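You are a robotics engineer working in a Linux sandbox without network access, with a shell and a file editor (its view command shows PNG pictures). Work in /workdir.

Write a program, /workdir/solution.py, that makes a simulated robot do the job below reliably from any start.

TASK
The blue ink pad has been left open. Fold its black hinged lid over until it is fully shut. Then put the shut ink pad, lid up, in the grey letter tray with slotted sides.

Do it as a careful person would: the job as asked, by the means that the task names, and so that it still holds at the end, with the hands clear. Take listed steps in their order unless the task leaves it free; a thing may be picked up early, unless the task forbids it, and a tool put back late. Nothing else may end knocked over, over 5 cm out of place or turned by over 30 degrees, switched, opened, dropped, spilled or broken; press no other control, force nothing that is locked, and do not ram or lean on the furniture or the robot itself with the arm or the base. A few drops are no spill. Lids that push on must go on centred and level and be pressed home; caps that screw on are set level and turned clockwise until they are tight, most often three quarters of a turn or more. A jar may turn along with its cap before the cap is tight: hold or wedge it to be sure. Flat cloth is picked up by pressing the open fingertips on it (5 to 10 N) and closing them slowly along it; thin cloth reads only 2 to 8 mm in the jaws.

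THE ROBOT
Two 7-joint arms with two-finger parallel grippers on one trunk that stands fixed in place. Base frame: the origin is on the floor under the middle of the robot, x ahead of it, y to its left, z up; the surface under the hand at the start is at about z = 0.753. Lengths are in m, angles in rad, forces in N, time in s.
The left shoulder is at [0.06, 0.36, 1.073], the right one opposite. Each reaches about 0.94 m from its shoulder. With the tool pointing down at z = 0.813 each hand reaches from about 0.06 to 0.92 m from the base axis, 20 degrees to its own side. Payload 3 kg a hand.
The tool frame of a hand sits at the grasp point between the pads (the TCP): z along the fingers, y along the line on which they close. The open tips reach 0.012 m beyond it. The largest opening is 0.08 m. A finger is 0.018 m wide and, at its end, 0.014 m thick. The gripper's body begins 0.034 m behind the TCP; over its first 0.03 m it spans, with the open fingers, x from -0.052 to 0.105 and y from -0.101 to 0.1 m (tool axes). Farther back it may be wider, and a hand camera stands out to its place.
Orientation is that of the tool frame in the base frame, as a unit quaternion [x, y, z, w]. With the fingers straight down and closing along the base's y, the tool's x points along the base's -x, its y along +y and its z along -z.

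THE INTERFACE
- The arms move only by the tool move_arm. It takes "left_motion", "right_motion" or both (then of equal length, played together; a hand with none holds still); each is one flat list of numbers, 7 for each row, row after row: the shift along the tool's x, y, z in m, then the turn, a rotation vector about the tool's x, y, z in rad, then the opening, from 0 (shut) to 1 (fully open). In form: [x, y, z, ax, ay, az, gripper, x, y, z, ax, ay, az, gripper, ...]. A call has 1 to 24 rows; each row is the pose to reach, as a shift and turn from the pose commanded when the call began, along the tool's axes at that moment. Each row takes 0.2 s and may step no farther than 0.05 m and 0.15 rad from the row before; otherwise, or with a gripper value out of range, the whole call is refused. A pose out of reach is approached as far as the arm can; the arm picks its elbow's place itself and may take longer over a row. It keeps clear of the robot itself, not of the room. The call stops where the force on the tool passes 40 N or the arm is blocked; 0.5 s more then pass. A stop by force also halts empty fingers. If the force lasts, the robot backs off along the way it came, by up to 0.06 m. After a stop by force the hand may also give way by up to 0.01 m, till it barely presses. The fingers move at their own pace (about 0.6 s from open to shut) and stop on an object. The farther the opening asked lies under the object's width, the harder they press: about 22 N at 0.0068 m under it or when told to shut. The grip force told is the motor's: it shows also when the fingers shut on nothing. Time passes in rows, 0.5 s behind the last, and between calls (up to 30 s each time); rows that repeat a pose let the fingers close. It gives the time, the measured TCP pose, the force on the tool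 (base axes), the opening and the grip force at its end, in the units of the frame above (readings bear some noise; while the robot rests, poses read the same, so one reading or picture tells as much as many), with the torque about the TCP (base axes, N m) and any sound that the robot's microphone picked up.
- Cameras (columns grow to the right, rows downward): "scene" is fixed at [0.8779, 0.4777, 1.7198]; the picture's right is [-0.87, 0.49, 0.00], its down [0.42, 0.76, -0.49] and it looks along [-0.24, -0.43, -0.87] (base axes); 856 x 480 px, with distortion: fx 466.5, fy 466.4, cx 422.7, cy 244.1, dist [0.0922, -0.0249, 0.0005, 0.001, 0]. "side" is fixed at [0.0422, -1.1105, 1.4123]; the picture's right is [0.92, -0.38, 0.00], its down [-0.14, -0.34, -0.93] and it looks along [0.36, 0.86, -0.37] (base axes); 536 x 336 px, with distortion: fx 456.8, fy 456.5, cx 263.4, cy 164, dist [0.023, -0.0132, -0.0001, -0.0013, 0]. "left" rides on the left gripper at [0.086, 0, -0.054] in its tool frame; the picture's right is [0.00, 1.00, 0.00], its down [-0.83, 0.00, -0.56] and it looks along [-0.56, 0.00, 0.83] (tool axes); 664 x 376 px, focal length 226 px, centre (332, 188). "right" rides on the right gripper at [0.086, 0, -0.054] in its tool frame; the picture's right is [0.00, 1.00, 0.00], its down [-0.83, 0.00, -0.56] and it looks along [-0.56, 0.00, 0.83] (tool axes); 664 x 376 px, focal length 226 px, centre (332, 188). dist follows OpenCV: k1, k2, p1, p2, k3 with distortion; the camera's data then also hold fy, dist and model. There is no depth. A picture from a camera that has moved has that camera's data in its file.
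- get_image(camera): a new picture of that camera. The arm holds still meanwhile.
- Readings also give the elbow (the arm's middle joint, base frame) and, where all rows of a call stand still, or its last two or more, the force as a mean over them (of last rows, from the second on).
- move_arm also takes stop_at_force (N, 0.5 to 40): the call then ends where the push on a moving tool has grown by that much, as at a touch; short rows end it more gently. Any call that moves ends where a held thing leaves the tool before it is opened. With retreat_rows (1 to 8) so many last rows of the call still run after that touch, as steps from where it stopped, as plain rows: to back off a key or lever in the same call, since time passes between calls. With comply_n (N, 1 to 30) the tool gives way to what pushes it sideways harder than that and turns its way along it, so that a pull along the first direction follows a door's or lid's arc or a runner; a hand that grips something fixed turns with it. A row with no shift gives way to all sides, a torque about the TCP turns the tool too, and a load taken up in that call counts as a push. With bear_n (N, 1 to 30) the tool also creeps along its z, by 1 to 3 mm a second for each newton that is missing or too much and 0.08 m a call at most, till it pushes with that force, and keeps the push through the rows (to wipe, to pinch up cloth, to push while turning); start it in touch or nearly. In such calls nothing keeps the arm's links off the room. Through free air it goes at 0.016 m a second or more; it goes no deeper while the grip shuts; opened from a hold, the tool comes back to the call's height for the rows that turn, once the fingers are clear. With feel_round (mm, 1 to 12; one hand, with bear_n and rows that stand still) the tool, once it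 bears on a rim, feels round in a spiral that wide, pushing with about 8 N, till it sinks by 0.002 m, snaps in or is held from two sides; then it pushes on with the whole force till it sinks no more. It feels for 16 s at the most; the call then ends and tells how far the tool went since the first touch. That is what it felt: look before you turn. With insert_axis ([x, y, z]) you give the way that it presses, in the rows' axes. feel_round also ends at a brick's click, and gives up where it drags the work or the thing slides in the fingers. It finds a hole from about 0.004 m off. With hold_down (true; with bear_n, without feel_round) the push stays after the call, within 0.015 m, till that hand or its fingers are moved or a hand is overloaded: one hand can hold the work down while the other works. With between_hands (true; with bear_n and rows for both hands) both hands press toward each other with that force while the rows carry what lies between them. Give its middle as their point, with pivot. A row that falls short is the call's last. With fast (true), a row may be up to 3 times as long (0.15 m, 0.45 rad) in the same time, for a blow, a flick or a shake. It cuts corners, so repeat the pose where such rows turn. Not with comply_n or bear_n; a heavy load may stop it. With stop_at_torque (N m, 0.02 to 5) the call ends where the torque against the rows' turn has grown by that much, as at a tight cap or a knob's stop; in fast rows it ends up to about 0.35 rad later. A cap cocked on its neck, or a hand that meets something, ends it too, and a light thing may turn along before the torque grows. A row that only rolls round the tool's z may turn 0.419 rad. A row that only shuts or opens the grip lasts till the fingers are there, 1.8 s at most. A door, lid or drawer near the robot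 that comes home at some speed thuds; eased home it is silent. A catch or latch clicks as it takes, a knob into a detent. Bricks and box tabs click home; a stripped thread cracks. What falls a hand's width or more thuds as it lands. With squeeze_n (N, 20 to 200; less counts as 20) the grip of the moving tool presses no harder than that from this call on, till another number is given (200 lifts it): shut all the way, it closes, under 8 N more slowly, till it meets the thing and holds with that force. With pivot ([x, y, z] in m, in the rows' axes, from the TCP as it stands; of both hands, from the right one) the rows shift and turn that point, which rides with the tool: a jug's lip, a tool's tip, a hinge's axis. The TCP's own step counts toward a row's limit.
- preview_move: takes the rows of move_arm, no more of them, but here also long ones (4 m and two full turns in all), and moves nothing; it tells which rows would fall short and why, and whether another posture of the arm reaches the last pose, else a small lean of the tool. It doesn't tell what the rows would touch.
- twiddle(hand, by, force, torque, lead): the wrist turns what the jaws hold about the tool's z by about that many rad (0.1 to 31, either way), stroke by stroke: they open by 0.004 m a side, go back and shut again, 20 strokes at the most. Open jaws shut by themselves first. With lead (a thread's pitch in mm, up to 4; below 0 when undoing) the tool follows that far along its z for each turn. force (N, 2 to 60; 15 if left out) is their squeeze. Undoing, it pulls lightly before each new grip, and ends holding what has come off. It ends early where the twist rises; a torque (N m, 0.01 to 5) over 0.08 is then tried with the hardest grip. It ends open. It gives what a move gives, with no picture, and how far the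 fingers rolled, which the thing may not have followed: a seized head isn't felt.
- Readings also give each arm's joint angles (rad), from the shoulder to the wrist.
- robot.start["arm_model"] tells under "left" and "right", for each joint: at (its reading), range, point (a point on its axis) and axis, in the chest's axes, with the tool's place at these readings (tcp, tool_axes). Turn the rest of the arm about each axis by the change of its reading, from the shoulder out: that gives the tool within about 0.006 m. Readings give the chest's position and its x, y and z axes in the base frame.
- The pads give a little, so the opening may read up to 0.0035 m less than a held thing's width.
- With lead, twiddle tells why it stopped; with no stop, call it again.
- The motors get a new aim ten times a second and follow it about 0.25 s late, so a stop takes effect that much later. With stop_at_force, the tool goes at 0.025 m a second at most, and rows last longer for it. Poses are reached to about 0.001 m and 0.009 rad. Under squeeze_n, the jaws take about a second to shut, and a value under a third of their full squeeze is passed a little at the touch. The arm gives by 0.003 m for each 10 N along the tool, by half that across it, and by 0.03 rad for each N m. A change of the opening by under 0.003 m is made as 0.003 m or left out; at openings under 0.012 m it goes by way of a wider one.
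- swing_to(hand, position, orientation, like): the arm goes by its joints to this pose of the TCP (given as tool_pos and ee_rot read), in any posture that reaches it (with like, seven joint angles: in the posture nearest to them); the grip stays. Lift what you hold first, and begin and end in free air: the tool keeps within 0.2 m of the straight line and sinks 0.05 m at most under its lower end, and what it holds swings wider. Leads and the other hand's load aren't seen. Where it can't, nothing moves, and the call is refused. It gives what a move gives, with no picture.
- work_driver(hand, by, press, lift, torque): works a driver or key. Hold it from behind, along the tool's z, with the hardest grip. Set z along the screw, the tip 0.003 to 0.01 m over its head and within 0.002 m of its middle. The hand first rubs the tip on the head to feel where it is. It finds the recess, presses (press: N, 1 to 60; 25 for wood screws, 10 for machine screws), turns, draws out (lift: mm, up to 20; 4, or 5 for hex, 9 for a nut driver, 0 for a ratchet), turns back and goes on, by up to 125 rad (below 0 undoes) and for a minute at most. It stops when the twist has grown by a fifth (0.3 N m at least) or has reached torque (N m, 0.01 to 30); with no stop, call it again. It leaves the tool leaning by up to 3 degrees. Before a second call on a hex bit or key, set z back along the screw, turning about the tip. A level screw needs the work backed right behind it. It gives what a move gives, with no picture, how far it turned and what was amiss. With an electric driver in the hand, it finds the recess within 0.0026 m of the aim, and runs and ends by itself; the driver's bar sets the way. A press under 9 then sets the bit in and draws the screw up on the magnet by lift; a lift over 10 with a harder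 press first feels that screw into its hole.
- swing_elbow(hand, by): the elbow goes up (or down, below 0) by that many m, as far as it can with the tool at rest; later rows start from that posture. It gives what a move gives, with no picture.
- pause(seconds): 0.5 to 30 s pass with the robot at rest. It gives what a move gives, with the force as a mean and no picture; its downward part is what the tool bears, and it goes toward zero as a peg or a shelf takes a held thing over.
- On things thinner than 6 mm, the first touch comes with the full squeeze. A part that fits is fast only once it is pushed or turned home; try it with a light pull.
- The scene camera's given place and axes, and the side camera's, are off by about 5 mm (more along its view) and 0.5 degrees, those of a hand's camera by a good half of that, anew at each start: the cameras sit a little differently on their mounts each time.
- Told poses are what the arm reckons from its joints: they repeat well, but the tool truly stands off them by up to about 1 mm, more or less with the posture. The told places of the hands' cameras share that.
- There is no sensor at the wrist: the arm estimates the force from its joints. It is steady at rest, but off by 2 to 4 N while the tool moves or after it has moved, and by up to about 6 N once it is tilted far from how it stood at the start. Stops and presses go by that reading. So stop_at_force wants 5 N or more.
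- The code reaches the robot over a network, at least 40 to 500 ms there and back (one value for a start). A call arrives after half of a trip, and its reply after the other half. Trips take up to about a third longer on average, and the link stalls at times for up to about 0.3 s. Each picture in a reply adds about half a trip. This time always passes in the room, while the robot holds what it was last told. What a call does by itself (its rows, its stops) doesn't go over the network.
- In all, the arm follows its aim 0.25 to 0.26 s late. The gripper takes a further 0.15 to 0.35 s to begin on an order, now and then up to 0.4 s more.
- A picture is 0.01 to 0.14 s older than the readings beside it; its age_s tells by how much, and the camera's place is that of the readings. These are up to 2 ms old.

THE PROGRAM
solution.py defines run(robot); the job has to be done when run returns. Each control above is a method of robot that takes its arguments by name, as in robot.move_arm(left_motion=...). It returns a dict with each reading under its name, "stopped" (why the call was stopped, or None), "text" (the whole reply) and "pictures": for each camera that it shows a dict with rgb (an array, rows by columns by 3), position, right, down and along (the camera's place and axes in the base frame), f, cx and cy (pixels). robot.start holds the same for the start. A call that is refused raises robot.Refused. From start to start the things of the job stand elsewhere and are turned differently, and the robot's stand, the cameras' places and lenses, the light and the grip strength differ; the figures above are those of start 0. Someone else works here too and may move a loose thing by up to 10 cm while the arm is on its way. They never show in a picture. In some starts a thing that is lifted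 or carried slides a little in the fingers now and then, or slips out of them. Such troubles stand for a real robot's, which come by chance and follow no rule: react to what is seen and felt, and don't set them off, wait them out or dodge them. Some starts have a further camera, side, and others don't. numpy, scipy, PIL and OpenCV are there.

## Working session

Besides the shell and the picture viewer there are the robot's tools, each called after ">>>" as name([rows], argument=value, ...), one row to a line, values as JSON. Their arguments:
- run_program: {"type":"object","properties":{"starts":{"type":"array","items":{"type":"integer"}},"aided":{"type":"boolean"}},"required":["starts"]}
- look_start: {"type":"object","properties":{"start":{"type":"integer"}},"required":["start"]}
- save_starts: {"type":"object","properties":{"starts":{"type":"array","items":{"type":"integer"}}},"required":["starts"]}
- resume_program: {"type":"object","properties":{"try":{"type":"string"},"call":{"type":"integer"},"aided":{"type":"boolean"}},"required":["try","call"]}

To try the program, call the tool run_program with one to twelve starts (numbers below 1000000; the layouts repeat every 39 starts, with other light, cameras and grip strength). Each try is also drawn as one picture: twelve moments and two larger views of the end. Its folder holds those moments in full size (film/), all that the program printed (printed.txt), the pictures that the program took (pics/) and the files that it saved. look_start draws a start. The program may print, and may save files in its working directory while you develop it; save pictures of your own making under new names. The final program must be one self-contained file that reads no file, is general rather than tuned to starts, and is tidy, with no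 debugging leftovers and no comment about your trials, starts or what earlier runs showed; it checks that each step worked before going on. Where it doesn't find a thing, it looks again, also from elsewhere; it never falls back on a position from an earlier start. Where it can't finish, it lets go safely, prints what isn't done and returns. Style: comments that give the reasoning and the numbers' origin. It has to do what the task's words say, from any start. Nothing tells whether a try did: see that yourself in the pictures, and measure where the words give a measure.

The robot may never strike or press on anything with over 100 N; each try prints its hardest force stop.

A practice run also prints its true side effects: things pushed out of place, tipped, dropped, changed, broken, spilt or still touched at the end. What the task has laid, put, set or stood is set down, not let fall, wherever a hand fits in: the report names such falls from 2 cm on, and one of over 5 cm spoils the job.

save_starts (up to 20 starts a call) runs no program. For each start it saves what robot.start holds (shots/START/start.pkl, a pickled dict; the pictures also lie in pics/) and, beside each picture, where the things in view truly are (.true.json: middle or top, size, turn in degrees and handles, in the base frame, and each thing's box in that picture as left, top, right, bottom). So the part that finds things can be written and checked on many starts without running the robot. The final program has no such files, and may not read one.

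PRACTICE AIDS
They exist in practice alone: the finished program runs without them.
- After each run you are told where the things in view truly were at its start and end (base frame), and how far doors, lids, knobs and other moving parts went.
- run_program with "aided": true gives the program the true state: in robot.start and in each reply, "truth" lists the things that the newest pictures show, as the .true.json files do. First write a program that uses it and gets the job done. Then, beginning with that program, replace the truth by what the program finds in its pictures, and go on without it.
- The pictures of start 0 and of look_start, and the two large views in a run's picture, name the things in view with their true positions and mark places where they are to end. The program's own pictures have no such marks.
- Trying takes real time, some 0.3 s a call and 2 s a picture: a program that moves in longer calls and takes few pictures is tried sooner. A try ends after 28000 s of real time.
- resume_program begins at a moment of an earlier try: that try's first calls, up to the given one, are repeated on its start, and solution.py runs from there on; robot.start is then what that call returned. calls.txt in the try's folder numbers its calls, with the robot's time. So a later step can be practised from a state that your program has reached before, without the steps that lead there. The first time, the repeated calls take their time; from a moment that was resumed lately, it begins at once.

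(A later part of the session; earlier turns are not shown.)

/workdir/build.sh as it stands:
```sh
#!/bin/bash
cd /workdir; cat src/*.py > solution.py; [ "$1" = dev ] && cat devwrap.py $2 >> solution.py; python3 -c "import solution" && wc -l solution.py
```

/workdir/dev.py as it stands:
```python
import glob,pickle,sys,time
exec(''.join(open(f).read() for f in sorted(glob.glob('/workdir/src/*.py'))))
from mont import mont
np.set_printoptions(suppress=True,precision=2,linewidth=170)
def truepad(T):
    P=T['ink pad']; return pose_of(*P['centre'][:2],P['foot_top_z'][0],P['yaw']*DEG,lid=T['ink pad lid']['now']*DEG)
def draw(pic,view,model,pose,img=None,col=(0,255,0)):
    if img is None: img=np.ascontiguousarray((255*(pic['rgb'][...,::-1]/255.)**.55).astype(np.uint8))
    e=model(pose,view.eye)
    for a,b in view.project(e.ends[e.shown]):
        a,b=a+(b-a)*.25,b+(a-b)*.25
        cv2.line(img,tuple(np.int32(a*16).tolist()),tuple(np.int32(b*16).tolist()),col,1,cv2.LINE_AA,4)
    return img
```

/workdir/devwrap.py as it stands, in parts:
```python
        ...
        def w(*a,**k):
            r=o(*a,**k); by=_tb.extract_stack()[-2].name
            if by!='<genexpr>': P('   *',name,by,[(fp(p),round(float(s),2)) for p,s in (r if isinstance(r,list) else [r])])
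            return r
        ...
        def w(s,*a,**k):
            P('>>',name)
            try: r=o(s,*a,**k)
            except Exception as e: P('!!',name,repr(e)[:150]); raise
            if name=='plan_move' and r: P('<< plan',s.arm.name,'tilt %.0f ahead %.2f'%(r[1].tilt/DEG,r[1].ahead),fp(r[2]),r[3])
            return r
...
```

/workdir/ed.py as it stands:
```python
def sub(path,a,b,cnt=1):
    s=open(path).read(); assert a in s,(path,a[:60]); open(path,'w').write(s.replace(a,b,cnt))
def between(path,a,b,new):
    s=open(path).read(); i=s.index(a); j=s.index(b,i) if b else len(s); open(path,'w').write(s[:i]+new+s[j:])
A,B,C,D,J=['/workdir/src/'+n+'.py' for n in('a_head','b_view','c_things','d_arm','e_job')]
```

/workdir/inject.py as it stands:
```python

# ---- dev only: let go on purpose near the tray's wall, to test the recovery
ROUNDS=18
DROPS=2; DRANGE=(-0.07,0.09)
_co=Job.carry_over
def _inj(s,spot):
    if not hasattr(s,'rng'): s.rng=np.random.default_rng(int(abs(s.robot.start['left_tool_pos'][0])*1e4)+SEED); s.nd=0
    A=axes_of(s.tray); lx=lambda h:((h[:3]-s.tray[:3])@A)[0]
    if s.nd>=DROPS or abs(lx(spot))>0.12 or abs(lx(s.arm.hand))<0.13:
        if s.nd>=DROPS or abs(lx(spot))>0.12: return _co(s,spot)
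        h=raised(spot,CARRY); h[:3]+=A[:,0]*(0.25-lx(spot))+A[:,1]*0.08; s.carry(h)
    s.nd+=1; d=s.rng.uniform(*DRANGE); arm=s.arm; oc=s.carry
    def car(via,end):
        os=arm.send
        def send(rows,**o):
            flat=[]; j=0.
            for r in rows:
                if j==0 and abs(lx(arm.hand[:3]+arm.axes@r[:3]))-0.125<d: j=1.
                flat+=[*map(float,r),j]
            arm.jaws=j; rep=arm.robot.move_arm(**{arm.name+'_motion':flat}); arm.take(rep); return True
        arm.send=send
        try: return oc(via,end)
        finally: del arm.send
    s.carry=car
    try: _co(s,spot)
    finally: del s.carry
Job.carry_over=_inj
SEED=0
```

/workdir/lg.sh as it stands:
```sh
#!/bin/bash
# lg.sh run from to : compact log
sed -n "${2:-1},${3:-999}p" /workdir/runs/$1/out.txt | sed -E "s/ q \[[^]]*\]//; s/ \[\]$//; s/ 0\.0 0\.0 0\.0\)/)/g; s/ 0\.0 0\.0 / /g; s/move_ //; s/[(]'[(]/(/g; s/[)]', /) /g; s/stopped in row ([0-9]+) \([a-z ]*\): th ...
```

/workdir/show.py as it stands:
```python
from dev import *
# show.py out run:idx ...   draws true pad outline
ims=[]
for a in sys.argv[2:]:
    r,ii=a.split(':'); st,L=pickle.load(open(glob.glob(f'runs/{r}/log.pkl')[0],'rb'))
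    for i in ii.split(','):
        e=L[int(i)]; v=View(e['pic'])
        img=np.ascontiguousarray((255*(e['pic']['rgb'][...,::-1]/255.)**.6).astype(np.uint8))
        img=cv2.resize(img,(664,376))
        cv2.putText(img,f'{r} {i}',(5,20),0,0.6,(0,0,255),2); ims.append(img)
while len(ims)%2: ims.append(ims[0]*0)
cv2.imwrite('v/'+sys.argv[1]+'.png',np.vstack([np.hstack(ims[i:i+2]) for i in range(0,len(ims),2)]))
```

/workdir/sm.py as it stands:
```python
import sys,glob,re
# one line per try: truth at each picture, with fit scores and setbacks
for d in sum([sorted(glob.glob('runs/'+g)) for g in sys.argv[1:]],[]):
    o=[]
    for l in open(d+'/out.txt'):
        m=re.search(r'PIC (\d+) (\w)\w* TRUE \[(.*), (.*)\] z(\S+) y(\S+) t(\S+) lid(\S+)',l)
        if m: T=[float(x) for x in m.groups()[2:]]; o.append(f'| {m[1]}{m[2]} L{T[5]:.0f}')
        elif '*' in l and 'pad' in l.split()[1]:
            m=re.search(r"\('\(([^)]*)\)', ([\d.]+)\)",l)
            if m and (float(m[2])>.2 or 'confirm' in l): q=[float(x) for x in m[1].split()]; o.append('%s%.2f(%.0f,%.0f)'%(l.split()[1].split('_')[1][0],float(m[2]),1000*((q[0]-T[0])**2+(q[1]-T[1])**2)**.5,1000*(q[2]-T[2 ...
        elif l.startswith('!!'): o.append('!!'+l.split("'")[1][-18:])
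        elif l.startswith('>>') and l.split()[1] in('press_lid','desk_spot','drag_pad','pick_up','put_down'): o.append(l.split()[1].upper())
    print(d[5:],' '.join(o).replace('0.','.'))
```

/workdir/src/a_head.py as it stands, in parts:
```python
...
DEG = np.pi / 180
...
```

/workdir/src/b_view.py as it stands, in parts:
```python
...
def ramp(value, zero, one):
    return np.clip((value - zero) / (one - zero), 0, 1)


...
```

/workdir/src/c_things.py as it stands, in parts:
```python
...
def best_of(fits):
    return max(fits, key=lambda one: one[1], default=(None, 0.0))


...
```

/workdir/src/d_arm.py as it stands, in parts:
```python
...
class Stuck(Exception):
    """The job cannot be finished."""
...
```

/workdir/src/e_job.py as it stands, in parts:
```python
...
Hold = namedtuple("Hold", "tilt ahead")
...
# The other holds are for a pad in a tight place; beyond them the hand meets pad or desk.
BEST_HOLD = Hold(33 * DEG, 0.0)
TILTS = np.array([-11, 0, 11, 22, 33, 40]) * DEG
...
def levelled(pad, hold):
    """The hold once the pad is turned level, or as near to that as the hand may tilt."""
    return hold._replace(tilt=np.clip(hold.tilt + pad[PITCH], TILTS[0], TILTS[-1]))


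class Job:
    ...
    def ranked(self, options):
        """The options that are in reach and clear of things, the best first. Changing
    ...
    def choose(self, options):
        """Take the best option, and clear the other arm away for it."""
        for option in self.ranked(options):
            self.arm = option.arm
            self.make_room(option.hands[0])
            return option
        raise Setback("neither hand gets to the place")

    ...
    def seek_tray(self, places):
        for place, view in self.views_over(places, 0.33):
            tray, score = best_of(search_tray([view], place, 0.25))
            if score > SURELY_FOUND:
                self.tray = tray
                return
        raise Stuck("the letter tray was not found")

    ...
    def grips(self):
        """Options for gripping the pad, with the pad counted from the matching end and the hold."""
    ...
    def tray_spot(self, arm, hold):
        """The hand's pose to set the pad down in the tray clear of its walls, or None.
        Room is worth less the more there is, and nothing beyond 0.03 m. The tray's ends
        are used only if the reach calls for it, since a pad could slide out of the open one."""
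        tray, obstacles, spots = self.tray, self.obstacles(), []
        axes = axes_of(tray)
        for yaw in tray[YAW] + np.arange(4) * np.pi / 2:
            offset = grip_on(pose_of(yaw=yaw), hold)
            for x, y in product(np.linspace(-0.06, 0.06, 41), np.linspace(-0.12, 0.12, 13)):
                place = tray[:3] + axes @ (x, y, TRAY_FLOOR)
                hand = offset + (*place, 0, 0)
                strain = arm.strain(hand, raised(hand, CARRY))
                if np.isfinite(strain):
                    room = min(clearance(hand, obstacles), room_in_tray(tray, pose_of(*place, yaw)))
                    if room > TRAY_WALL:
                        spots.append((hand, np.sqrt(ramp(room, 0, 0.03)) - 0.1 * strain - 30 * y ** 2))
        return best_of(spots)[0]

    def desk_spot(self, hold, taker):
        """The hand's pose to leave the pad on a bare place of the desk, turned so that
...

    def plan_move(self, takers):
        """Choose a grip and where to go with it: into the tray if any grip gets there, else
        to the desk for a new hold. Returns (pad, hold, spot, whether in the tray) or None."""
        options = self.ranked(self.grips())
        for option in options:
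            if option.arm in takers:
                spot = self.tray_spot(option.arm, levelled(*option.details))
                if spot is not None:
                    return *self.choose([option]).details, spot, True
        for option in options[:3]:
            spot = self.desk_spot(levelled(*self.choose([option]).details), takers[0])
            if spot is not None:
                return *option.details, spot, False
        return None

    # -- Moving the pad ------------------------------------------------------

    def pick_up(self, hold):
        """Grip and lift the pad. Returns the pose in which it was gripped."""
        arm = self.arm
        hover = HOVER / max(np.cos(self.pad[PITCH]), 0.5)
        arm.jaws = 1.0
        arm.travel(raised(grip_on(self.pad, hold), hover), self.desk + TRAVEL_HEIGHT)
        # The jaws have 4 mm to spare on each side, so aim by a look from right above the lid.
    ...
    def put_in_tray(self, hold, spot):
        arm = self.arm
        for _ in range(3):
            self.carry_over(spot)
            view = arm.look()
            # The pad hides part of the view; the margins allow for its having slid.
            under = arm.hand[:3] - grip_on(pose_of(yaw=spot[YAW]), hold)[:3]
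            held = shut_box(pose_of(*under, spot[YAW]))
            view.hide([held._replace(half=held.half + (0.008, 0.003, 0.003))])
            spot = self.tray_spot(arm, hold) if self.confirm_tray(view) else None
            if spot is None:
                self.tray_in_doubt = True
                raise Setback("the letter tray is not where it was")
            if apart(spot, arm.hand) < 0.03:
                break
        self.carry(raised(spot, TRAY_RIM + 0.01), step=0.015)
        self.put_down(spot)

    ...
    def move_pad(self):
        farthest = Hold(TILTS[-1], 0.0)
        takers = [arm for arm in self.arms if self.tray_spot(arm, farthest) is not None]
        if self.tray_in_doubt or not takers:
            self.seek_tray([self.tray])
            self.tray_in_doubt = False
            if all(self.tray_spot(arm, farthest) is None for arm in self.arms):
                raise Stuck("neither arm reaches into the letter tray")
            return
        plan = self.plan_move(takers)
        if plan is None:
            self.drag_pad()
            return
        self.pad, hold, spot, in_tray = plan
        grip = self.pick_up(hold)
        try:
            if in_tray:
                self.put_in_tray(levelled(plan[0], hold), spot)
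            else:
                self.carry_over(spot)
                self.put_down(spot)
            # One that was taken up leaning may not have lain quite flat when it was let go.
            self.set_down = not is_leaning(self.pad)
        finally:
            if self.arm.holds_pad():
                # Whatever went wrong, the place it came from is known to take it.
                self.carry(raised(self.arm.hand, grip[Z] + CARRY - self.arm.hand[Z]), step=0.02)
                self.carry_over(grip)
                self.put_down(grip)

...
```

```bash
cd /workdir && python3 - <<'E'
from ed import *
sub(J,'''        """The hand's pose to set the pad down in the tray clear of its walls, or None.
        Room is worth less the more there is, and nothing beyond 0.03 m. The tray's ends
        are used only if the reach calls for it, since a pad could slide out of the open one."""''',
'''        """The hand's pose to set the pad down in the tray clear of its walls (or None), and
        its ease from 0 to 2. Room is worth less the more there is, and nothing beyond 0.03 m.
        The tray's ends are used only if the reach calls for it, since one of them is open."""''')
sub(J,'''(hand, np.sqrt(ramp(room, 0, 0.03)) - 0.1 * strain - 30 * y ** 2))
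        return best_of(spots)[0]''','''(hand, 1 + np.sqrt(ramp(room, 0, 0.03)) - 0.1 * strain - 30 * y ** 2))
        return best_of(spots)''')
between(J,'    def plan_move(self','    # -- Moving the pad','''    def plan_move(self, ease):
        """Choose a grip and where to go with it: into the tray if any grip gets there, else
        to the desk for a new hold. Ease tells how well each arm reaches into the tray.
        Returns (pad, hold, spot, whether that is in the tray), or None."""
        options = self.ranked(one._replace(cost=one.cost - 8 * ease[one.arm]) for one in self.grips())
        for option in options:
            if ease[option.arm]:
                spot, _ = self.tray_spot(option.arm, levelled(*option.details))
                if spot is not None:
                    return *self.choose([option]).details, spot, True
        for option in options[:3]:
            spot = self.desk_spot(levelled(*self.choose([option]).details), max(ease, key=ease.get))
            if spot is not None:
                return *option.details, spot, False
        return None

''')
sub(J,"spot = self.tray_spot(arm, hold) if","spot = self.tray_spot(arm, hold)[0] if")
between(J,'        farthest = Hold(TILTS[-1], 0.0)','        if plan is None:','''        ease = {arm: self.tray_spot(arm, FARTHEST_HOLD)[1] for arm in self.arms}
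        if self.tray_in_doubt or not any(ease.values()):
            self.seek_tray([self.tray])
            self.tray_in_doubt = False
            if not any(self.tray_spot(arm, FARTHEST_HOLD)[1] for arm in self.arms):
                raise Stuck("neither arm reaches into the letter tray")
            return
        plan = self.plan_move(ease)
''')
sub(J,'BEST_HOLD = Hold(33 * DEG, 0.0)','BEST_HOLD, FARTHEST_HOLD = Hold(33 * DEG, 0.0), Hold(40 * DEG, 0.0)')
sub(J,'''        for option in options[:3]:
            spot = self.desk_spot''','''        for option in self.ranked(self.grips())[:3]:
            spot = self.desk_spot''')
E
./build.sh dev inject.py
```

```text
1395 solution.py
```

>>> run_program(starts=[17,18,19,20,21,22], aided=true)

```text
start 17: the program ran to its end; ended at 144 s after 63 calls; force stops 0; side effects: none; picture: runs/014_start17/film.png
truly, at the start (base frame, m): ink pad lid middle [0.227, -0.103, 0.785], turned to 125.2 degrees (shut 0.0, open 178.0); ink pad middle [0.289, -0.117, 0.755], turned 77.0 degrees; letter tray top [0.838, 0.117, 0.752], turned -176.0 degrees; loose order slip middle [0.641, 0.202, 0.749], its own corners [[0.602, 0.253, 0.749], [0.606, 0.148, 0.749], [0.68, 0.151, 0.749], [0.676, 0.256, 0.749]], 100% lying open; paper scrap middle [0.494, -0.367, 0.751], turned -179.0 degrees; rubber stamp middle [0.518, 0.094, 0.787], turned -99.0 degrees; pen middle [0.527, -0.266, 0.754], turned -104.0 degrees; pencil middle [0.567, -0.275, 0.752], turned -95.0 degrees; letter tray middle [0.838, 0.117, 0.781], turned -176.0 degrees; slip pad middle [0.641, -0.003, 0.752], turned -84.0 degrees; eraser middle [0.633, -0.328, 0.754], turned -159.0 degrees; white tub middle [0.622, -0.489, 0.799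], turned -175.0 degrees; loose job slip middle [0.536, -0.036, 0.749], its own corners [[0.5, 0.017, 0.749], [0.499, -0.088, 0.749], [0.573, -0.088, 0.749], [0.574, 0.016, 0.749]], 100% lying open
truly, at the end (base frame, m): ink pad lid middle [0.802, 0.112, 0.769], turned to -0.0 degrees (shut 0.0, open 178.0); ink pad middle [0.802, 0.112, 0.759], turned -175.0 degrees; letter tray top [0.84, 0.117, 0.753], turned -176.0 degrees; letter tray middle [0.84, 0.117, 0.781], turned -176.0 degrees; loose order slip middle [0.641, 0.202, 0.749], its own corners [[0.602, 0.253, 0.749], [0.606, 0.148, 0.749], [0.68, 0.151, 0.749], [0.676, 0.256, 0.749]], 100% lying open; slip pad middle [0.641, -0.003, 0.752], turned -84.0 degrees; rubber stamp middle [0.518, 0.094, 0.787], turned -99.0 degrees; punch lever middle [0.84, -0.139, 0.804], turned to -0.0 degrees (shut 0.0, open 17.0); punch pins middle [0.85, -0.138, 0.782], slid to -0.0 (shut 0.0, open 0.009); loose job slip middle [0.536, -0.036, 0.749], its own corners [[0.5, 0.017, 0.749], [0.499, -0.088, 0.749], [0.573, -0.088, 0.749], [0.574, 0.016, 0.749]], 100% lying open; hole punch middle [0.841, -0.139, 0.768], turned -87.0 degrees; glue stick middle [0.946, -0.236, 0.797], turned -179.0 degrees; marker pen middle [0.793, -0.3, 0.758], turned -164.0 degrees; pencil middle [0.567, -0.275, 0.752], turned -95.0 degrees
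truly, parts that move: ink pad lid turns from 0 (shut) to 178 (open) degrees: 125.2 at the start, -0 to 125.2 on the way, -0 at the end; punch lever turns from 0 (shut) to 17 (open) degrees: -0 at the start, -0 to -0 on the way, -0 at the end; punch pins slides from 0 (shut) to 9 (open) mm: -0 at the start, -0 to -0 on the way, -0 at the end
Looking again: the ink pad slipped out of the fingers.
Looking again: the ink pad slipped out of the fingers.
Done: the ink pad lies shut, lid up, in the letter tray.

start 18: the program ran to its end; ended at 260 s after 121 calls; force stops 1, the hardest at 40 N; side effects: none; picture: runs/014_start18/film.png
truly, at the start (base frame, m): ink pad lid middle [0.357, -0.07, 0.778], turned to 125.2 degrees (shut 0.0, open 178.0); ink pad middle [0.35, -0.133, 0.748], turned -6.0 degrees; letter tray top [0.869, 0.134, 0.745], turned -175.0 degrees; rubber stamp middle [0.55, 0.108, 0.78], turned -98.0 degrees; loose order slip middle [0.671, 0.217, 0.742], its own corners [[0.632, 0.268, 0.741], [0.637, 0.163, 0.741], [0.711, 0.167, 0.741], [0.705, 0.272, 0.741]], 100% lying open; loose job slip middle [0.569, -0.021, 0.742], its own corners [[0.532, 0.031, 0.741], [0.532, -0.074, 0.741], [0.606, -0.074, 0.741], [0.606, 0.031, 0.742]], 100% lying open; slip pad middle [0.674, 0.012, 0.745], turned -83.0 degrees; paper scrap middle [0.531, -0.353, 0.744], turned -178.0 degrees; pen middle [0.562, -0.252, 0.746], turned -103.0 degrees; pencil middle [0.603, -0.26, 0.745], turned -94.0 degrees; white tub middle [0.66, -0.473, 0.791], turned -174.0 degrees; eraser middle [0.67, -0.313, 0.747], turned -158.0 degrees; letter tray middle [0.869, 0.134, 0.774], turned -175.0 degrees; paper scrap middle [0.751, -0.345,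 0.743], turned -138.0 degrees
truly, at the end (base frame, m): ink pad lid middle [0.885, 0.137, 0.762], turned to -0.0 degrees (shut 0.0, open 178.0); ink pad middle [0.885, 0.137, 0.752], turned 5.0 degrees; letter tray top [0.869, 0.134, 0.745], turned -175.0 degrees; letter tray middle [0.869, 0.134, 0.774], turned -175.0 degrees; loose order slip middle [0.671, 0.217, 0.742], its own corners [[0.632, 0.268, 0.741], [0.637, 0.163, 0.741], [0.711, 0.167, 0.741], [0.705, 0.272, 0.741]], 100% lying open; slip pad middle [0.674, 0.012, 0.745], turned -83.0 degrees; rubber stamp middle [0.55, 0.108, 0.78], turned -98.0 degrees; punch lever middle [0.874, -0.121, 0.796], turned to -0.0 degrees (shut 0.0, open 17.0); punch pins middle [0.884, -0.121, 0.775], slid to -0.0 (shut 0.0, open 0.009); hole punch middle [0.875, -0.121, 0.761], turned -86.0 degrees; loose job slip middle [0.569, -0.021, 0.742], its own corners [[0.532, 0.031, 0.741], [0.532, -0.074, 0.741], [0.606, -0.074, 0.741], [0.606, 0.031, 0.742]], 100% lying open; glue stick middle [0.981, -0.217, 0.79], turned -178.0 degrees; marker pen middle [0.829, -0.282, 0.75], turned -163.0 degrees
truly, parts that move: ink pad lid turns from 0 (shut) to 178 (open) degrees: 125.2 at the start, -0 to 125.2 on the way, -0 at the end; punch lever turns from 0 (shut) to 17 (open) degrees: -0 at the start, -0 to -0 on the way, -0 at the end; punch pins slides from 0 (shut) to 9 (open) mm: -0 at the start, -0 to -0 on the way, -0 at the end
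Looking again: the ink pad is not where it was.
Looking again: the ink pad is not where it was.
Looking again: the ink pad is not where it was.
Looking again: the ink pad slipped out of the fingers.
Looking again: the ink pad slipped out of the fingers.
Done: the ink pad lies shut, lid up, in the letter tray.

start 19: the program ran to its end; ended at 236 s after 112 calls; force stops 0; side effects: ink pad was dropped, not set down; ink pad was let fall 9 cm into its place; picture: runs/014_start19/film.png
truly, at the start (base frame, m): ink pad lid middle [0.485, -0.128, 0.783], turned to 125.2 degrees (shut 0.0, open 178.0); ink pad middle [0.459, -0.07, 0.753], turned -156.0 degrees; letter tray top [0.922, 0.129, 0.75], turned 178.0 degrees; rubber stamp middle [0.602, 0.142, 0.785], turned -105.0 degrees; loose job slip middle [0.606, 0.011, 0.747], its own corners [[0.576, 0.068, 0.746], [0.563, -0.037, 0.746], [0.637, -0.046, 0.746], [0.649, 0.059, 0.747]], 100% lying open; paper scrap middle [0.528, -0.314, 0.749], turned 175.0 degrees; white tub middle [0.642, -0.449, 0.796], turned 179.0 degrees; slip pad middle [0.714, 0.032, 0.75], turned -90.0 degrees; pen middle [0.572, -0.217, 0.751], turned -110.0 degrees; pencil middle [0.611, -0.23, 0.75], turned -101.0 degrees; loose order slip middle [0.736, 0.236, 0.747], its own corners [[0.703, 0.291, 0.746], [0.695, 0.186, 0.746], [0.769, 0.181, 0.746], [0.776, 0.286, 0.746]], 100% lying open; eraser middle [0.671, -0.291, 0.752], turned -165.0 degrees; paper scrap middle [0.747, -0.332, 0.748], turned -145.0 degrees; marker pen middle [0.832, -0.279, 0.755], turned -170.0 degrees; letter tray middle [0.922, 0.129, 0.779], turned 178.0 degrees
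truly, at the end (base frame, m): ink pad lid middle [0.899, 0.149, 0.767], turned to -0.0 degrees (shut 0.0, open 178.0); ink pad middle [0.899, 0.149, 0.757], turned -1.0 degrees; letter tray top [0.923, 0.129, 0.75], turned 178.0 degrees; letter tray middle [0.923, 0.129, 0.779], turned 178.0 degrees; loose order slip middle [0.736, 0.237, 0.747], its own corners [[0.707, 0.294, 0.746], [0.693, 0.19, 0.746], [0.766, 0.18, 0.746], [0.78, 0.284, 0.746]], 100% lying open; slip pad middle [0.714, 0.032, 0.75], turned -90.0 degrees; rubber stamp middle [0.602, 0.142, 0.785], turned -105.0 degrees; loose job slip middle [0.606, 0.011, 0.747], its own corners [[0.576, 0.068, 0.746], [0.563, -0.037, 0.746], [0.637, -0.046, 0.746], [0.649, 0.059, 0.747]], 100% lying open; punch lever middle [0.896, -0.125, 0.801], turned to -0.0 degrees (shut 0.0, open 17.0); punch pins middle [0.907, -0.125, 0.78], slid to -0.0 (shut 0.0, open 0.009); hole punch middle [0.898, -0.125, 0.766], turned -93.0 degrees; glue stick middle [0.992, -0.233, 0.795], turned 175.0 degrees; paper scrap middle [0.459, -0.67, 0.749], turned 155.0 degrees; paper scrap middle [0.483, -0.626, 0.748], turned 174.0 degrees
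truly, parts that move: ink pad lid turns from 0 (shut) to 178 (open) degrees: 125.2 at the start, -0 to 125.2 on the way, -0 at the end; punch lever turns from 0 (shut) to 17 (open) degrees: -0 at the start, -0 to -0 on the way, -0 at the end; punch pins slides from 0 (shut) to 9 (open) mm: -0 at the start, -0 to -0 on the way, -0 at the end
Looking again: the ink pad is not where it was.
Looking again: the ink pad slipped out of the fingers.
Looking again: the ink pad slipped out of the fingers.
Looking again: the ink pad slipped out of the fingers.
Looking again: the ink pad slipped out of the fingers.
Looking again: the ink pad slipped out of the fingers.
Done: the ink pad lies shut, lid up, in the letter tray.

start 20: the program ran to its end; ended at 124 s after 53 calls; force stops 0; side effects: none; picture: runs/014_start20/film.png
truly, at the start (base frame, m): ink pad lid middle [0.37, -0.154, 0.795], turned to 125.2 degrees (shut 0.0, open 178.0); ink pad middle [0.369, -0.09, 0.766], turned -180.0 degrees; letter tray top [0.862, 0.032, 0.763], turned -179.0 degrees; pen middle [0.531, -0.333, 0.764], turned -107.0 degrees; pencil middle [0.571, -0.344, 0.763], turned -98.0 degrees; paper scrap middle [0.493, -0.432, 0.762], turned 178.0 degrees; eraser middle [0.634, -0.401, 0.765], turned -162.0 degrees; loose order slip middle [0.67, 0.128, 0.759], its own corners [[0.634, 0.181, 0.759], [0.632, 0.076, 0.759], [0.706, 0.075, 0.759], [0.708, 0.18, 0.759]], 100% lying open; rubber stamp middle [0.542, 0.027, 0.798], turned -102.0 degrees; white tub middle [0.614, -0.56, 0.809], turned -178.0 degrees; paper scrap middle [0.713, -0.438, 0.76], turned -142.0 degrees; loose job slip middle [0.553, -0.103, 0.759], its own corners [[0.52, -0.048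, 0.759], [0.513, -0.153, 0.759], [0.586, -0.158, 0.759], [0.593, -0.053, 0.759]], 100% lying open; slip pad middle [0.659, -0.076, 0.763], turned -87.0 degrees; marker pen middle [0.795, -0.381, 0.768], turned -167.0 degrees; letter tray middle [0.862, 0.032, 0.791], turned -179.0 degrees; punch lever middle [0.85, -0.223, 0.814], turned to -0.0 degrees (shut 0.0, open 17.0)
truly, at the end (base frame, m): ink pad lid middle [0.841, 0.052, 0.779], turned to -0.0 degrees (shut 0.0, open 178.0); ink pad middle [0.841, 0.052, 0.77], turned 1.0 degrees; letter tray top [0.862, 0.032, 0.763], turned -179.0 degrees; letter tray middle [0.862, 0.032, 0.791], turned -179.0 degrees; loose order slip middle [0.67, 0.128, 0.759], its own corners [[0.634, 0.181, 0.759], [0.632, 0.076, 0.759], [0.706, 0.075, 0.759], [0.708, 0.18, 0.759]], 100% lying open; slip pad middle [0.659, -0.076, 0.763], turned -87.0 degrees; rubber stamp middle [0.542, 0.027, 0.798], turned -102.0 degrees; punch lever middle [0.85, -0.223, 0.814], turned to -0.0 degrees (shut 0.0, open 17.0); loose job slip middle [0.553, -0.103, 0.759], its own corners [[0.52, -0.048, 0.759], [0.513, -0.153, 0.759], [0.586, -0.158, 0.759], [0.593, -0.053, 0.759]], 100% lying open; punch pins middle [0.86, -0.223, 0.792], slid to -0.0 (shut 0.0, open 0.009); hole punch middle [0.851, -0.223, 0.779], turned -90.0 degrees; glue stick middle [0.951, -0.325, 0.807], turned 178.0 degrees
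truly, parts that move: ink pad lid turns from 0 (shut) to 178 (open) degrees: 125.2 at the start, -0 to 125.2 on the way, -0 at the end; punch lever turns from 0 (shut) to 17 (open) degrees: -0 at the start, -0 to -0 on the way, -0 at the end; punch pins slides from 0 (shut) to 9 (open) mm: -0 at the start, -0 to -0 on the way, -0 at the end
Looking again: the ink pad slipped out of the fingers.
Looking again: the ink pad slipped out of the fingers.
Done: the ink pad lies shut, lid up, in the letter tray.

start 21: the program ran to its end; ended at 192 s after 76 calls; force stops 0; side effects: ink pad was dropped, not set down; picture: runs/014_start21/film.png
truly, at the start (base frame, m): ink pad lid middle [0.351, -0.045, 0.784], turned to 125.2 degrees (shut 0.0, open 178.0); ink pad middle [0.356, -0.109, 0.754], turned 5.0 degrees; letter tray top [0.849, 0.078, 0.751], turned -178.0 degrees; rubber stamp middle [0.529, 0.067, 0.786], turned -101.0 degrees; loose order slip middle [0.656, 0.17, 0.748], its own corners [[0.618, 0.223, 0.747], [0.619, 0.118, 0.747], [0.693, 0.118, 0.747], [0.692, 0.223, 0.747]], 100% lying open; slip pad middle [0.648, -0.034, 0.751], turned -86.0 degrees; pencil middle [0.564, -0.303, 0.751], turned -97.0 degrees; eraser middle [0.628, -0.359, 0.753], turned -161.0 degrees; pen middle [0.524, -0.293, 0.752], turned -106.0 degrees; loose job slip middle [0.542, -0.063, 0.748], its own corners [[0.508, -0.009, 0.747], [0.503, -0.114, 0.747], [0.577, -0.117, 0.747], [0.582, -0.012, 0.748]], 100% lying open; paper scrap middle [0.708, -0.395, 0.749], turned -141.0 degrees; paper scrap middle [0.488, -0.392, 0.75], turned 179.0 degrees; marker pen middle [0.789, -0.336, 0.756], turned -166.0 degrees; white tub middle [0.611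, -0.519, 0.797], turned -177.0 degrees; punch lever middle [0.842, -0.178, 0.802], turned to -0.0 degrees (shut 0.0, open 17.0); letter tray middle [0.849, 0.078, 0.78], turned -178.0 degrees
truly, at the end (base frame, m): ink pad lid middle [0.859, 0.072, 0.768], turned to -0.0 degrees (shut 0.0, open 178.0); ink pad middle [0.859, 0.072, 0.758], turned -64.0 degrees; letter tray top [0.849, 0.078, 0.751], turned -178.0 degrees; letter tray middle [0.849, 0.078, 0.78], turned -178.0 degrees; loose order slip middle [0.656, 0.17, 0.748], its own corners [[0.618, 0.223, 0.747], [0.619, 0.118, 0.747], [0.693, 0.118, 0.747], [0.692, 0.223, 0.747]], 100% lying open; slip pad middle [0.648, -0.034, 0.751], turned -86.0 degrees; punch lever middle [0.842, -0.178, 0.802], turned to -0.0 degrees (shut 0.0, open 17.0); punch pins middle [0.852, -0.177, 0.781], slid to -0.0 (shut 0.0, open 0.009); rubber stamp middle [0.529, 0.067, 0.786], turned -101.0 degrees; hole punch middle [0.843, -0.178, 0.767], turned -89.0 degrees; loose job slip middle [0.542, -0.063, 0.748], its own corners [[0.508, -0.009, 0.747], [0.503, -0.114, 0.747], [0.577, -0.117, 0.747], [0.582, -0.012, 0.748]], 100% lying open; glue stick middle [0.945, -0.278, 0.796], turned 179.0 degrees; marker pen middle [0.789, -0.336, 0.756], turned -166.0 degrees
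truly, parts that move: ink pad lid turns from 0 (shut) to 178 (open) degrees: 125.2 at the start, -0 to 125.2 on the way, -0 at the end; punch lever turns from 0 (shut) to 17 (open) degrees: -0 at the start, -0 to -0 on the way, -0 at the end; punch pins slides from 0 (shut) to 9 (open) mm: -0 at the start, -0 to -0 on the way, -0 at the end
Looking again: the ink pad slipped out of the fingers.
Looking again: the ink pad slipped out of the fingers.
Not done: the ink pad is not set down in the tray; neither hand gets at the ink pad.

start 22: the program ran to its end; ended at 145 s after 57 calls; force stops 0; side effects: ink pad tipped; ink pad was dropped, not set down; ink pad was let fall 6 cm into its place; picture: runs/014_start22/film.png
truly, at the start (base frame, m): ink pad lid middle [0.364, -0.115, 0.779], turned to 125.2 degrees (shut 0.0, open 178.0); ink pad middle [0.367, -0.178, 0.749], turned 3.0 degrees; letter tray top [0.851, 0.217, 0.746], turned -170.0 degrees; white tub middle [0.693, -0.406, 0.792], turned -169.0 degrees; paper scrap middle [0.555, -0.296, 0.745], turned -173.0 degrees; eraser middle [0.689, -0.245, 0.748], turned -153.0 degrees; pencil middle [0.618, -0.198, 0.746], turned -89.0 degrees; pen middle [0.578, -0.193, 0.747], turned -98.0 degrees; rubber stamp middle [0.535, 0.165, 0.781], turned -93.0 degrees; paper scrap middle [0.773, -0.27, 0.744], turned -133.0 degrees; slip pad middle [0.667, 0.079, 0.746], turned -78.0 degrees; loose order slip middle [0.647, 0.284, 0.743], its own corners [[0.604, 0.331, 0.743], [0.618, 0.227, 0.743], [0.691, 0.236, 0.743], [0.677, 0.341, 0.743]], 100% lying open; hand brush middle [0.745, -0.539, 0.76], turned -173.0 degrees; letter tray middle [0.851, 0.217, 0.775], turned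 -170.0 degrees; loose job slip middle [0.566, 0.037, 0.743], its own corners [[0.524, 0.087, 0.743], [0.533, -0.018, 0.743], [0.607, -0.012, 0.743], [0.598, 0.093, 0.743]], 100% lying open; marker pen middle [0.845, -0.202, 0.751], turned -158.0 degrees
truly, at the end (base frame, m): ink pad lid middle [0.783, 0.13, 0.794], turned to -0.0 degrees (shut 0.0, open 178.0); ink pad middle [0.778, 0.129, 0.787], turned 10.0 degrees; letter tray top [0.852, 0.217, 0.746], turned -170.0 degrees; rubber stamp middle [0.535, 0.165, 0.781], turned -93.0 degrees; loose order slip middle [0.647, 0.284, 0.743], its own corners [[0.604, 0.331, 0.743], [0.618, 0.227, 0.743], [0.691, 0.236, 0.743], [0.677, 0.341, 0.743]], 100% lying open; slip pad middle [0.667, 0.079, 0.746], turned -78.0 degrees; loose job slip middle [0.566, 0.037, 0.743], its own corners [[0.524, 0.087, 0.743], [0.533, -0.018, 0.743], [0.607, -0.012, 0.743], [0.598, 0.093, 0.743]], 100% lying open; letter tray middle [0.852, 0.217, 0.775], turned -170.0 degrees; punch lever middle [0.877, -0.037, 0.798], turned to -0.0 degrees (shut 0.0, open 17.0); punch pins middle [0.887, -0.036, 0.776], slid to -0.0 (shut 0.0, open 0.009); hole punch middle [0.878, -0.037, 0.762], turned -81.0 degrees; pen middle [0.578, -0.193, 0.747], turned -98.0 degrees; pencil middle [0.618, -0.198, 0.746], turned -89.0 degrees
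truly, parts that move: ink pad lid turns from 0 (shut) to 178 (open) degrees: 125.2 at the start, -0 to 125.2 on the way, -0 at the end; punch lever turns from 0 (shut) to 17 (open) degrees: -0 at the start, -0 to -0 on the way, -0 at the end; punch pins slides from 0 (shut) to 9 (open) mm: -0 at the start, -0 to -0 on the way, -0 at the end
Looking again: the ink pad is not where it was.
Looking again: the ink pad is not where it was.
Looking again: the ink pad slipped out of the fingers.
Not done: the ink pad is not set down in the tray; neither hand gets at the ink pad.
```

```bash
cd /workdir && python3 - <<'E'
from ed import *
sub('sm.py',"o.append(f'| {m[1]}{m[2]} L{T[5]:.0f}')","o.append(f'|{m[1]}{m[2]}'+(f' L{T[5]:.0f}' if T[5]>.5 else '')+(f' T{T[4]:.0f}' if T[4]>7 else ''))")
sub('sm.py',"        elif l.startswith('!!')","        elif l.startswith('<< plan'): w=l.split(); o.append(f'[{w[2][0]}{w[4]},{w[6]}]')\n        elif 'hardest' in l and 'stopped' in l and 'limit' in l: o.append('FORCE@'+l.split()[0])\n        elif l.startswith('!!')")
sub('sm.py',"'pick_up',","")
E
python3 sm.py '014_*'; ./lg.sh 014_start19 | tail -42
```

```text
014_start17 |0l L125 o.64(2,-5) s.33(70,8) |1l L125 o.65(1,-7) |2l L99 o.67(1,-1) |3l s.67(1,2) [l33,.00] |4l s.69(1,1) !!out of the fingers |5l s.27(118,-14) |6l |7s |8l s.65(1,5) l.61(1,13) [l33,.00] |9l s.63(0,1) !!out of the fingers |10l |11l |12s |13l s.23(176,3) l.22(310,31) |14l s.73(0,8) l.68(2,7) [l22,.04] |15l s.51(5,7) |16l PUT_DOWN |17l s.69(0,-0)
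014_start18 |0l L125 o.57(3,-4) s.50(68,8) |1l L125 o.69(3,-3) |2l L94 o.78(0,-1) |3l o.52(146,-14) s.57(0,1) |4l o.01(144,-16) !!s not where it was |5l s.67(3,-0) PRESS_LID |6l o.59(159,-17) s.56(1,1) |7l o.02(163,-16) !!s not where it was |8l s.67(3,-0) PRESS_LID |9l o.42(161,-18) s.52(0,1) |10l o.01(164,-18) !!s not where it was |11l s.65(2,0) PRESS_LID FORCE@55 |12l s.53(0,1) [l33,.00] |13l s.63(0,1) !!out of the fingers |14l s.22(63,-21) |15l |16s |17l s.68(1,1) l.53(1,2) [l33,.00] |18l s.58(0,1) !!out of the fingers |19l T39 s.25(20,-2) |20l T39 |21s T39 |22l T39 s.32(9,-3) l.67(5,34) [l0,.00] |23l T39 s.44(5,34) |24l PUT_DOWN |25l s.66(2,-1) l.53(2,-5) [l40,.00] |26l s.53(1,-1) |27l PUT_DOWN |28l s.67(2,-1)
014_start19 |0l L125 o.62(1,-1) s.52(78,-6) |1l L125 o.75(1,0) |2l L106 o.05(61,-4) !!s not where it was |3l L106 o.57(4,-5) |4l L106 o.62(3,-10) |5l L92 o.64(0,-2) |6l s.55(1,3) [l33,.00] |7l s.59(1,1) !!out of the fingers |8l s.59(2,2) [l33,.00] |9l s.48(1,1) !!out of the fingers |10l s.63(2,2) [l33,.00] |11l s.57(1,1) !!out of the fingers |12l s.57(1,1) l.53(2,4) [l22,.02] |13l s.50(3,1) !!out of the fingers |14l T44 s.51(23,-14) l.71(4,39) [l0,-.02] |15l T44 s.67(5,39) |16l PUT_DOWN |17l s.66(1,0) l.49(4,1) [l40,-.02] |18l s.60(1,1) !!out of the fingers |19l s.65(0,1) l.46(118,27) [l40,.00] |20l s.59(3,0) |21l PUT_DOWN |22l s.66(1,1)
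014_start20 |0l L125 o.63(0,-2) s.51(79,-16) |1l L125 o.72(1,-1) |2l L93 o.61(1,-2) |3l s.55(0,2) [l33,.00] |4l s.58(0,0) !!out of the fingers |5l s.56(1,2) [l33,.00] |6l s.63(1,0) !!out of the fingers |7l s.48(0,2) [l33,.02] |8l s.56(4,-0) |9l PUT_DOWN |10l s.63(0,-0)
014_start21 |0l L125 o.65(2,-1) s.50(79,-6) |1l L125 o.74(2,0) |2l L93 o.80(0,-0) |3l s.58(2,2) [l33,.00] |4l s.62(1,1) !!out of the fingers |5l s.62(0,3) [l33,.00] |6l s.61(0,1) !!out of the fingers |7l s.61(1,1) DRAG_PAD |8l s.63(1,0) l.60(2,-0) DRAG_PAD |9l s.64(1,1) l.55(2,3) DRAG_PAD |10l s.60(1,-0) l.56(2,-0) DRAG_PAD |11l s.63(2,2) l.51(3,6) DRAG_PAD |12l s.63(1,-0) l.54(3,-0) DRAG_PAD !!ets at the ink pad
014_start22 |0l L125 o.56(2,-2) s.49(75,-1) |1l L125 o.69(3,-2) |2l L93 o.75(2,-3) |3l o.49(152,2) s.53(3,0) |4l o.00(154,-4) !!s not where it was |5l s.68(4,-2) PRESS_LID |6l o.43(153,-1) s.47(3,1) |7l o.00(151,-1) !!s not where it was |8l s.67(4,-1) PRESS_LID |9l o.38(155,2) s.47(3,1) [l33,.00] |10l s.55(0,1) !!out of the fingers |11l T39 s.23(21,-9) |12l T39 |13s T39 |14l T39 l.45(188,-28) DRAG_PAD !!ets at the ink pad
89 191.3 l [0.8992, 0.1483, 0.7874] F [-1.0, 1.8, -0.5] 0.0799
90 195.4 l [0.8994, 0.1476, 0.7674] F [0.0, 1.2, -0.1] 0.0799
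91 197.3 l [0.8995, 0.1473, 0.7672] F [0.5, 1.0, 0.1] 0.0717
92 199.0 l [0.8987, 0.1487, 0.8614] F [-0.7, 1.4, -2.6] 0.0619 ['STOP5 held thing left the tool; the comman']
!! pick_up Setback('the ink pad slipped out of the fingers')
93 200.7 l [0.8985, 0.1491, 0.8613] F [0.4, 2.1, -0.7] 0.0799
94 201.7 l [0.8984, 0.1488, 0.8845] F [0.1, -0.4, -1.0] 0.0799
95 203.2 l [0.8081, 0.1497, 0.8989] F [0.1, 0.8, 0.3] 0.0799
96 PIC 19 left TRUE [0.9, 0.156] z0.75 y5.0 t0 lid-0.0
   * search_open_pad pad_in_view [('None', 0.0)]
   * search_shut_pad pad_in_view [(0.8996 0.1561 0.7510 5.7) 0.65)]
   * search_leaning_pad pad_in_view [(0.8119 0.2350 0.7771 -91.6 0.8 -70.3 0.0) 0.46)]
   * fit_tray confirm_tray [(0.9247 0.1290 0.7467 178.5) 0.35)]
   * search_tray confirm_tray [(0.9383 0.1285 0.7465 178.5) 0.36)]
>> plan_move
<< plan left tilt 40 ahead 0.00 (0.9012 0.1496 0.7672 -1.5 40.0) True
>> pick_up
97 208.4 l [0.9006, 0.1548, 0.8843] F [-1.2, 1.4, -0.2] 0.0799
98 210.0 l [0.9002, 0.156, 0.7947] F [0.9, 1.2, 0.4] 0.0799
99 PIC 20 left TRUE [0.9, 0.156] z0.75 y5.0 t0 lid-0.0
   * fit_shut_pad confirm_pad [(0.9027 0.1559 0.7503 365.7) 0.59)]
100 211.4 l [0.9027, 0.1566, 0.7872] F [0.1, 1.6, 0.3] 0.0799
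101 215.7 l [0.9023, 0.1558, 0.7673] F [-0.7, 0.7, 1.0] 0.0799
102 217.6 l [0.9023, 0.1558, 0.7673] F [-0.5, 0.5, 1.1] 0.0717
103 219.3 l [0.9021, 0.1563, 0.8611] F [0.1, 1.0, -0.7] 0.0717
>> put_in_tray
104 220.4 l [0.9021, 0.1499, 0.862] F [-0.1, 2.0, -1.7] 0.0717
105 PIC 21 left TRUE [0.9, 0.15] z0.845 y-1.0 t0 lid0.0
   * fit_tray confirm_tray [(0.9217 0.1277 0.7464 178.7) 0.66)]
106 222.1 l [0.9009, 0.1477, 0.842] F [-2.0, 1.9, -1.6] 0.0717
>> put_down
107 225.0 l [0.9007, 0.1481, 0.7871] F [-0.5, 0.4, -0.1] 0.0717
108 230.7 l [0.9012, 0.1479, 0.7671] F [2.3, 1.6, 0.7] 0.0717 ['STOP24 force on the tool changed by as muc']
109 231.9 l [0.901, 0.1488, 0.7671] F [1.7, 1.1, 0.4] 0.0799
110 233.4 l [0.9013, 0.1486, 0.7935] F [0.5, 1.4, -2.3] 0.0799
111 235.3 l [0.8111, 0.1499, 0.8984] F [1.5, 0.7, 1.2] 0.0799
112 PIC 22 left TRUE [0.899, 0.149] z0.75 y-1.0 t0 lid-0.0
   * search_open_pad pad_in_view [('None', 0.0)]
   * search_shut_pad pad_in_view [(0.8985 0.1480 0.7507 -1.0) 0.66)]
   * fit_tray confirm_tray [(0.9239 0.1285 0.7465 178.8) 0.35)]
   * search_tray confirm_tray [(0.9246 0.1285 0.7466 178.5) 0.35)]
END TRUE [0.899, 0.149] z0.75 y-1.0 t0 lid-0.0
```

```bash
cd /workdir && for s in 17 18 20 21 22; do echo "== $s"; grep -E "PIC|^!!.*slipped" runs/014_start$s/out.txt | sed -E 's/^[0-9]+ PIC //; s/left TRUE //; s/ lid.*//; s/^!!.*/SLIP/' | sed -n '/SLIP/,$p' | uniq | tr '\n' ';' ; echo; done; ./lg.sh 014_start18 | grep -E "^5[2-6] " ; grep -E "^5[3-5] " runs/014_start18/out.txt | cut -c60-330;  python3 show.py a 014_start18:3,6,14,19 014_start17:5,10 014_start22:11,14
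```

```text
== 17
SLIP;5 [0.651, 0.04] z0.756 y2.0 t0;6 [0.651, 0.04] z0.756 y2.0 t0;7 scene TRUE [0.651, 0.04] z0.756 y2.0 t0;8 [0.651, 0.04] z0.756 y2.0 t0;9 [0.651, 0.04] z0.756 y2.0 t0;SLIP;10 [0.618, 0.05] z0.748 y-42.0 t7;11 [0.618, 0.05] z0.748 y-42.0 t7;12 scene TRUE [0.618, 0.05] z0.748 y-42.0 t7;13 [0.618, 0.05] z0.748 y-42.0 t7;14 [0.618, 0.05] z0.748 y-42.0 t7;15 [0.618, 0.05] z0.748 y-42.0 t7;16 [0.8, 0.118] z0.843 y-176.0 t6;17 [0.802, 0.112] z0.752 y-175.0 t0;
== 18
SLIP;14 [0.69, 0.054] z0.749 y6.0 t0;15 [0.69, 0.054] z0.749 y6.0 t0;16 scene TRUE [0.69, 0.054] z0.749 y6.0 t0;17 [0.69, 0.054] z0.749 y6.0 t0;18 [0.69, 0.054] z0.749 y6.0 t0;SLIP;19 [0.781, 0.129] z0.745 y5.0 t39;20 [0.781, 0.129] z0.745 y5.0 t39;21 scene TRUE [0.781, 0.129] z0.745 y5.0 t39;22 [0.781, 0.129] z0.745 y5.0 t39;23 [0.781, 0.129] z0.745 y5.0 t39;24 [0.885, 0.137] z0.871 y5.0 t0;25 [0.887, 0.136] z0.745 y4.0 t0;26 [0.887, 0.136] z0.745 y4.0 t0;27 [0.885, 0.136] z0.84 y5.0 t1;28 [0.885, 0.137] z0.745 y5.0 t0;
== 20
SLIP;5 [0.444, -0.085] z0.759 y134.0 t0;6 [0.444, -0.085] z0.759 y134.0 t0;SLIP;7 [0.826, 0.007] z0.763 y-6.0 t0;8 [0.826, 0.007] z0.763 y-6.0 t0;9 [0.84, 0.052] z0.858 y2.0 t0;10 [0.841, 0.052] z0.763 y1.0 t0;
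== 21
SLIP;5 [0.418, -0.093] z0.747 y7.0 t0;6 [0.418, -0.093] z0.747 y7.0 t0;SLIP;7 [0.802, 0.079] z0.751 y-80.0 t0;8 [0.86, 0.077] z0.751 y-76.0 t0;9 [0.801, 0.078] z0.751 y-76.0 t0;10 [0.859, 0.077] z0.751 y-70.0 t0;11 [0.801, 0.077] z0.751 y-70.0 t0;12 [0.859, 0.072] z0.751 y-64.0 t0;
== 22
SLIP;11 [0.778, 0.129] z0.746 y10.0 t39;12 [0.778, 0.129] z0.746 y10.0 t39;13 scene TRUE [0.778, 0.129] z0.746 y10.0 t39;14 [0.778, 0.129] z0.746 y10.0 t39;
52 128.2 l [0.3515, -0.1533, 0.7761] F [-0.3, 0.7, 0.7] 0.0006
53 131.2 l [0.3518, -0.153, 0.7717] F [0.6, -0.8, 0.9] 0.0006 ['STOP12 force on the tool changed by as muc']
54 133.6 l [0.352, -0.1531, 0.7717] F [-0.2, 1.2, 4.3] 0.0006 ['STOP9 force on the tool changed by as much']
55 136.2 l [0.3514, -0.1526, 0.772] F [0.2, -0.5, -0.2] 0.0006 ['stops so far: 1, the hardest at 40 N', 'STOP10 force on the tool passed its limit ']
56 140.1 l [0.3521, -0.1538, 0.7716] F [0.5, -0.6, 1.4] 0.0006 ['stops so far: 1, the hardest at 40 N', 'STOP16 force on the tool changed by as muc']
] 0.0006 q [0.681, 0.668, 0.354, 2.023, -0.454, 0.524, -0.309] ['stopped in row 12 (left hand): the force on the tool changed by as muc']
] 0.0006 q [0.672, 0.67, 0.361, 2.018, -0.445, 0.529, -0.319] ['stopped in row 9 (left hand): the force on the tool changed by as much']
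2] 0.0006 q [0.672, 0.668, 0.361, 2.021, -0.445, 0.529, -0.318] ['stops so far: 1, the hardest at 40 N', 'stopped in row 10 (left hand): the force on the tool passed its limit ']
```

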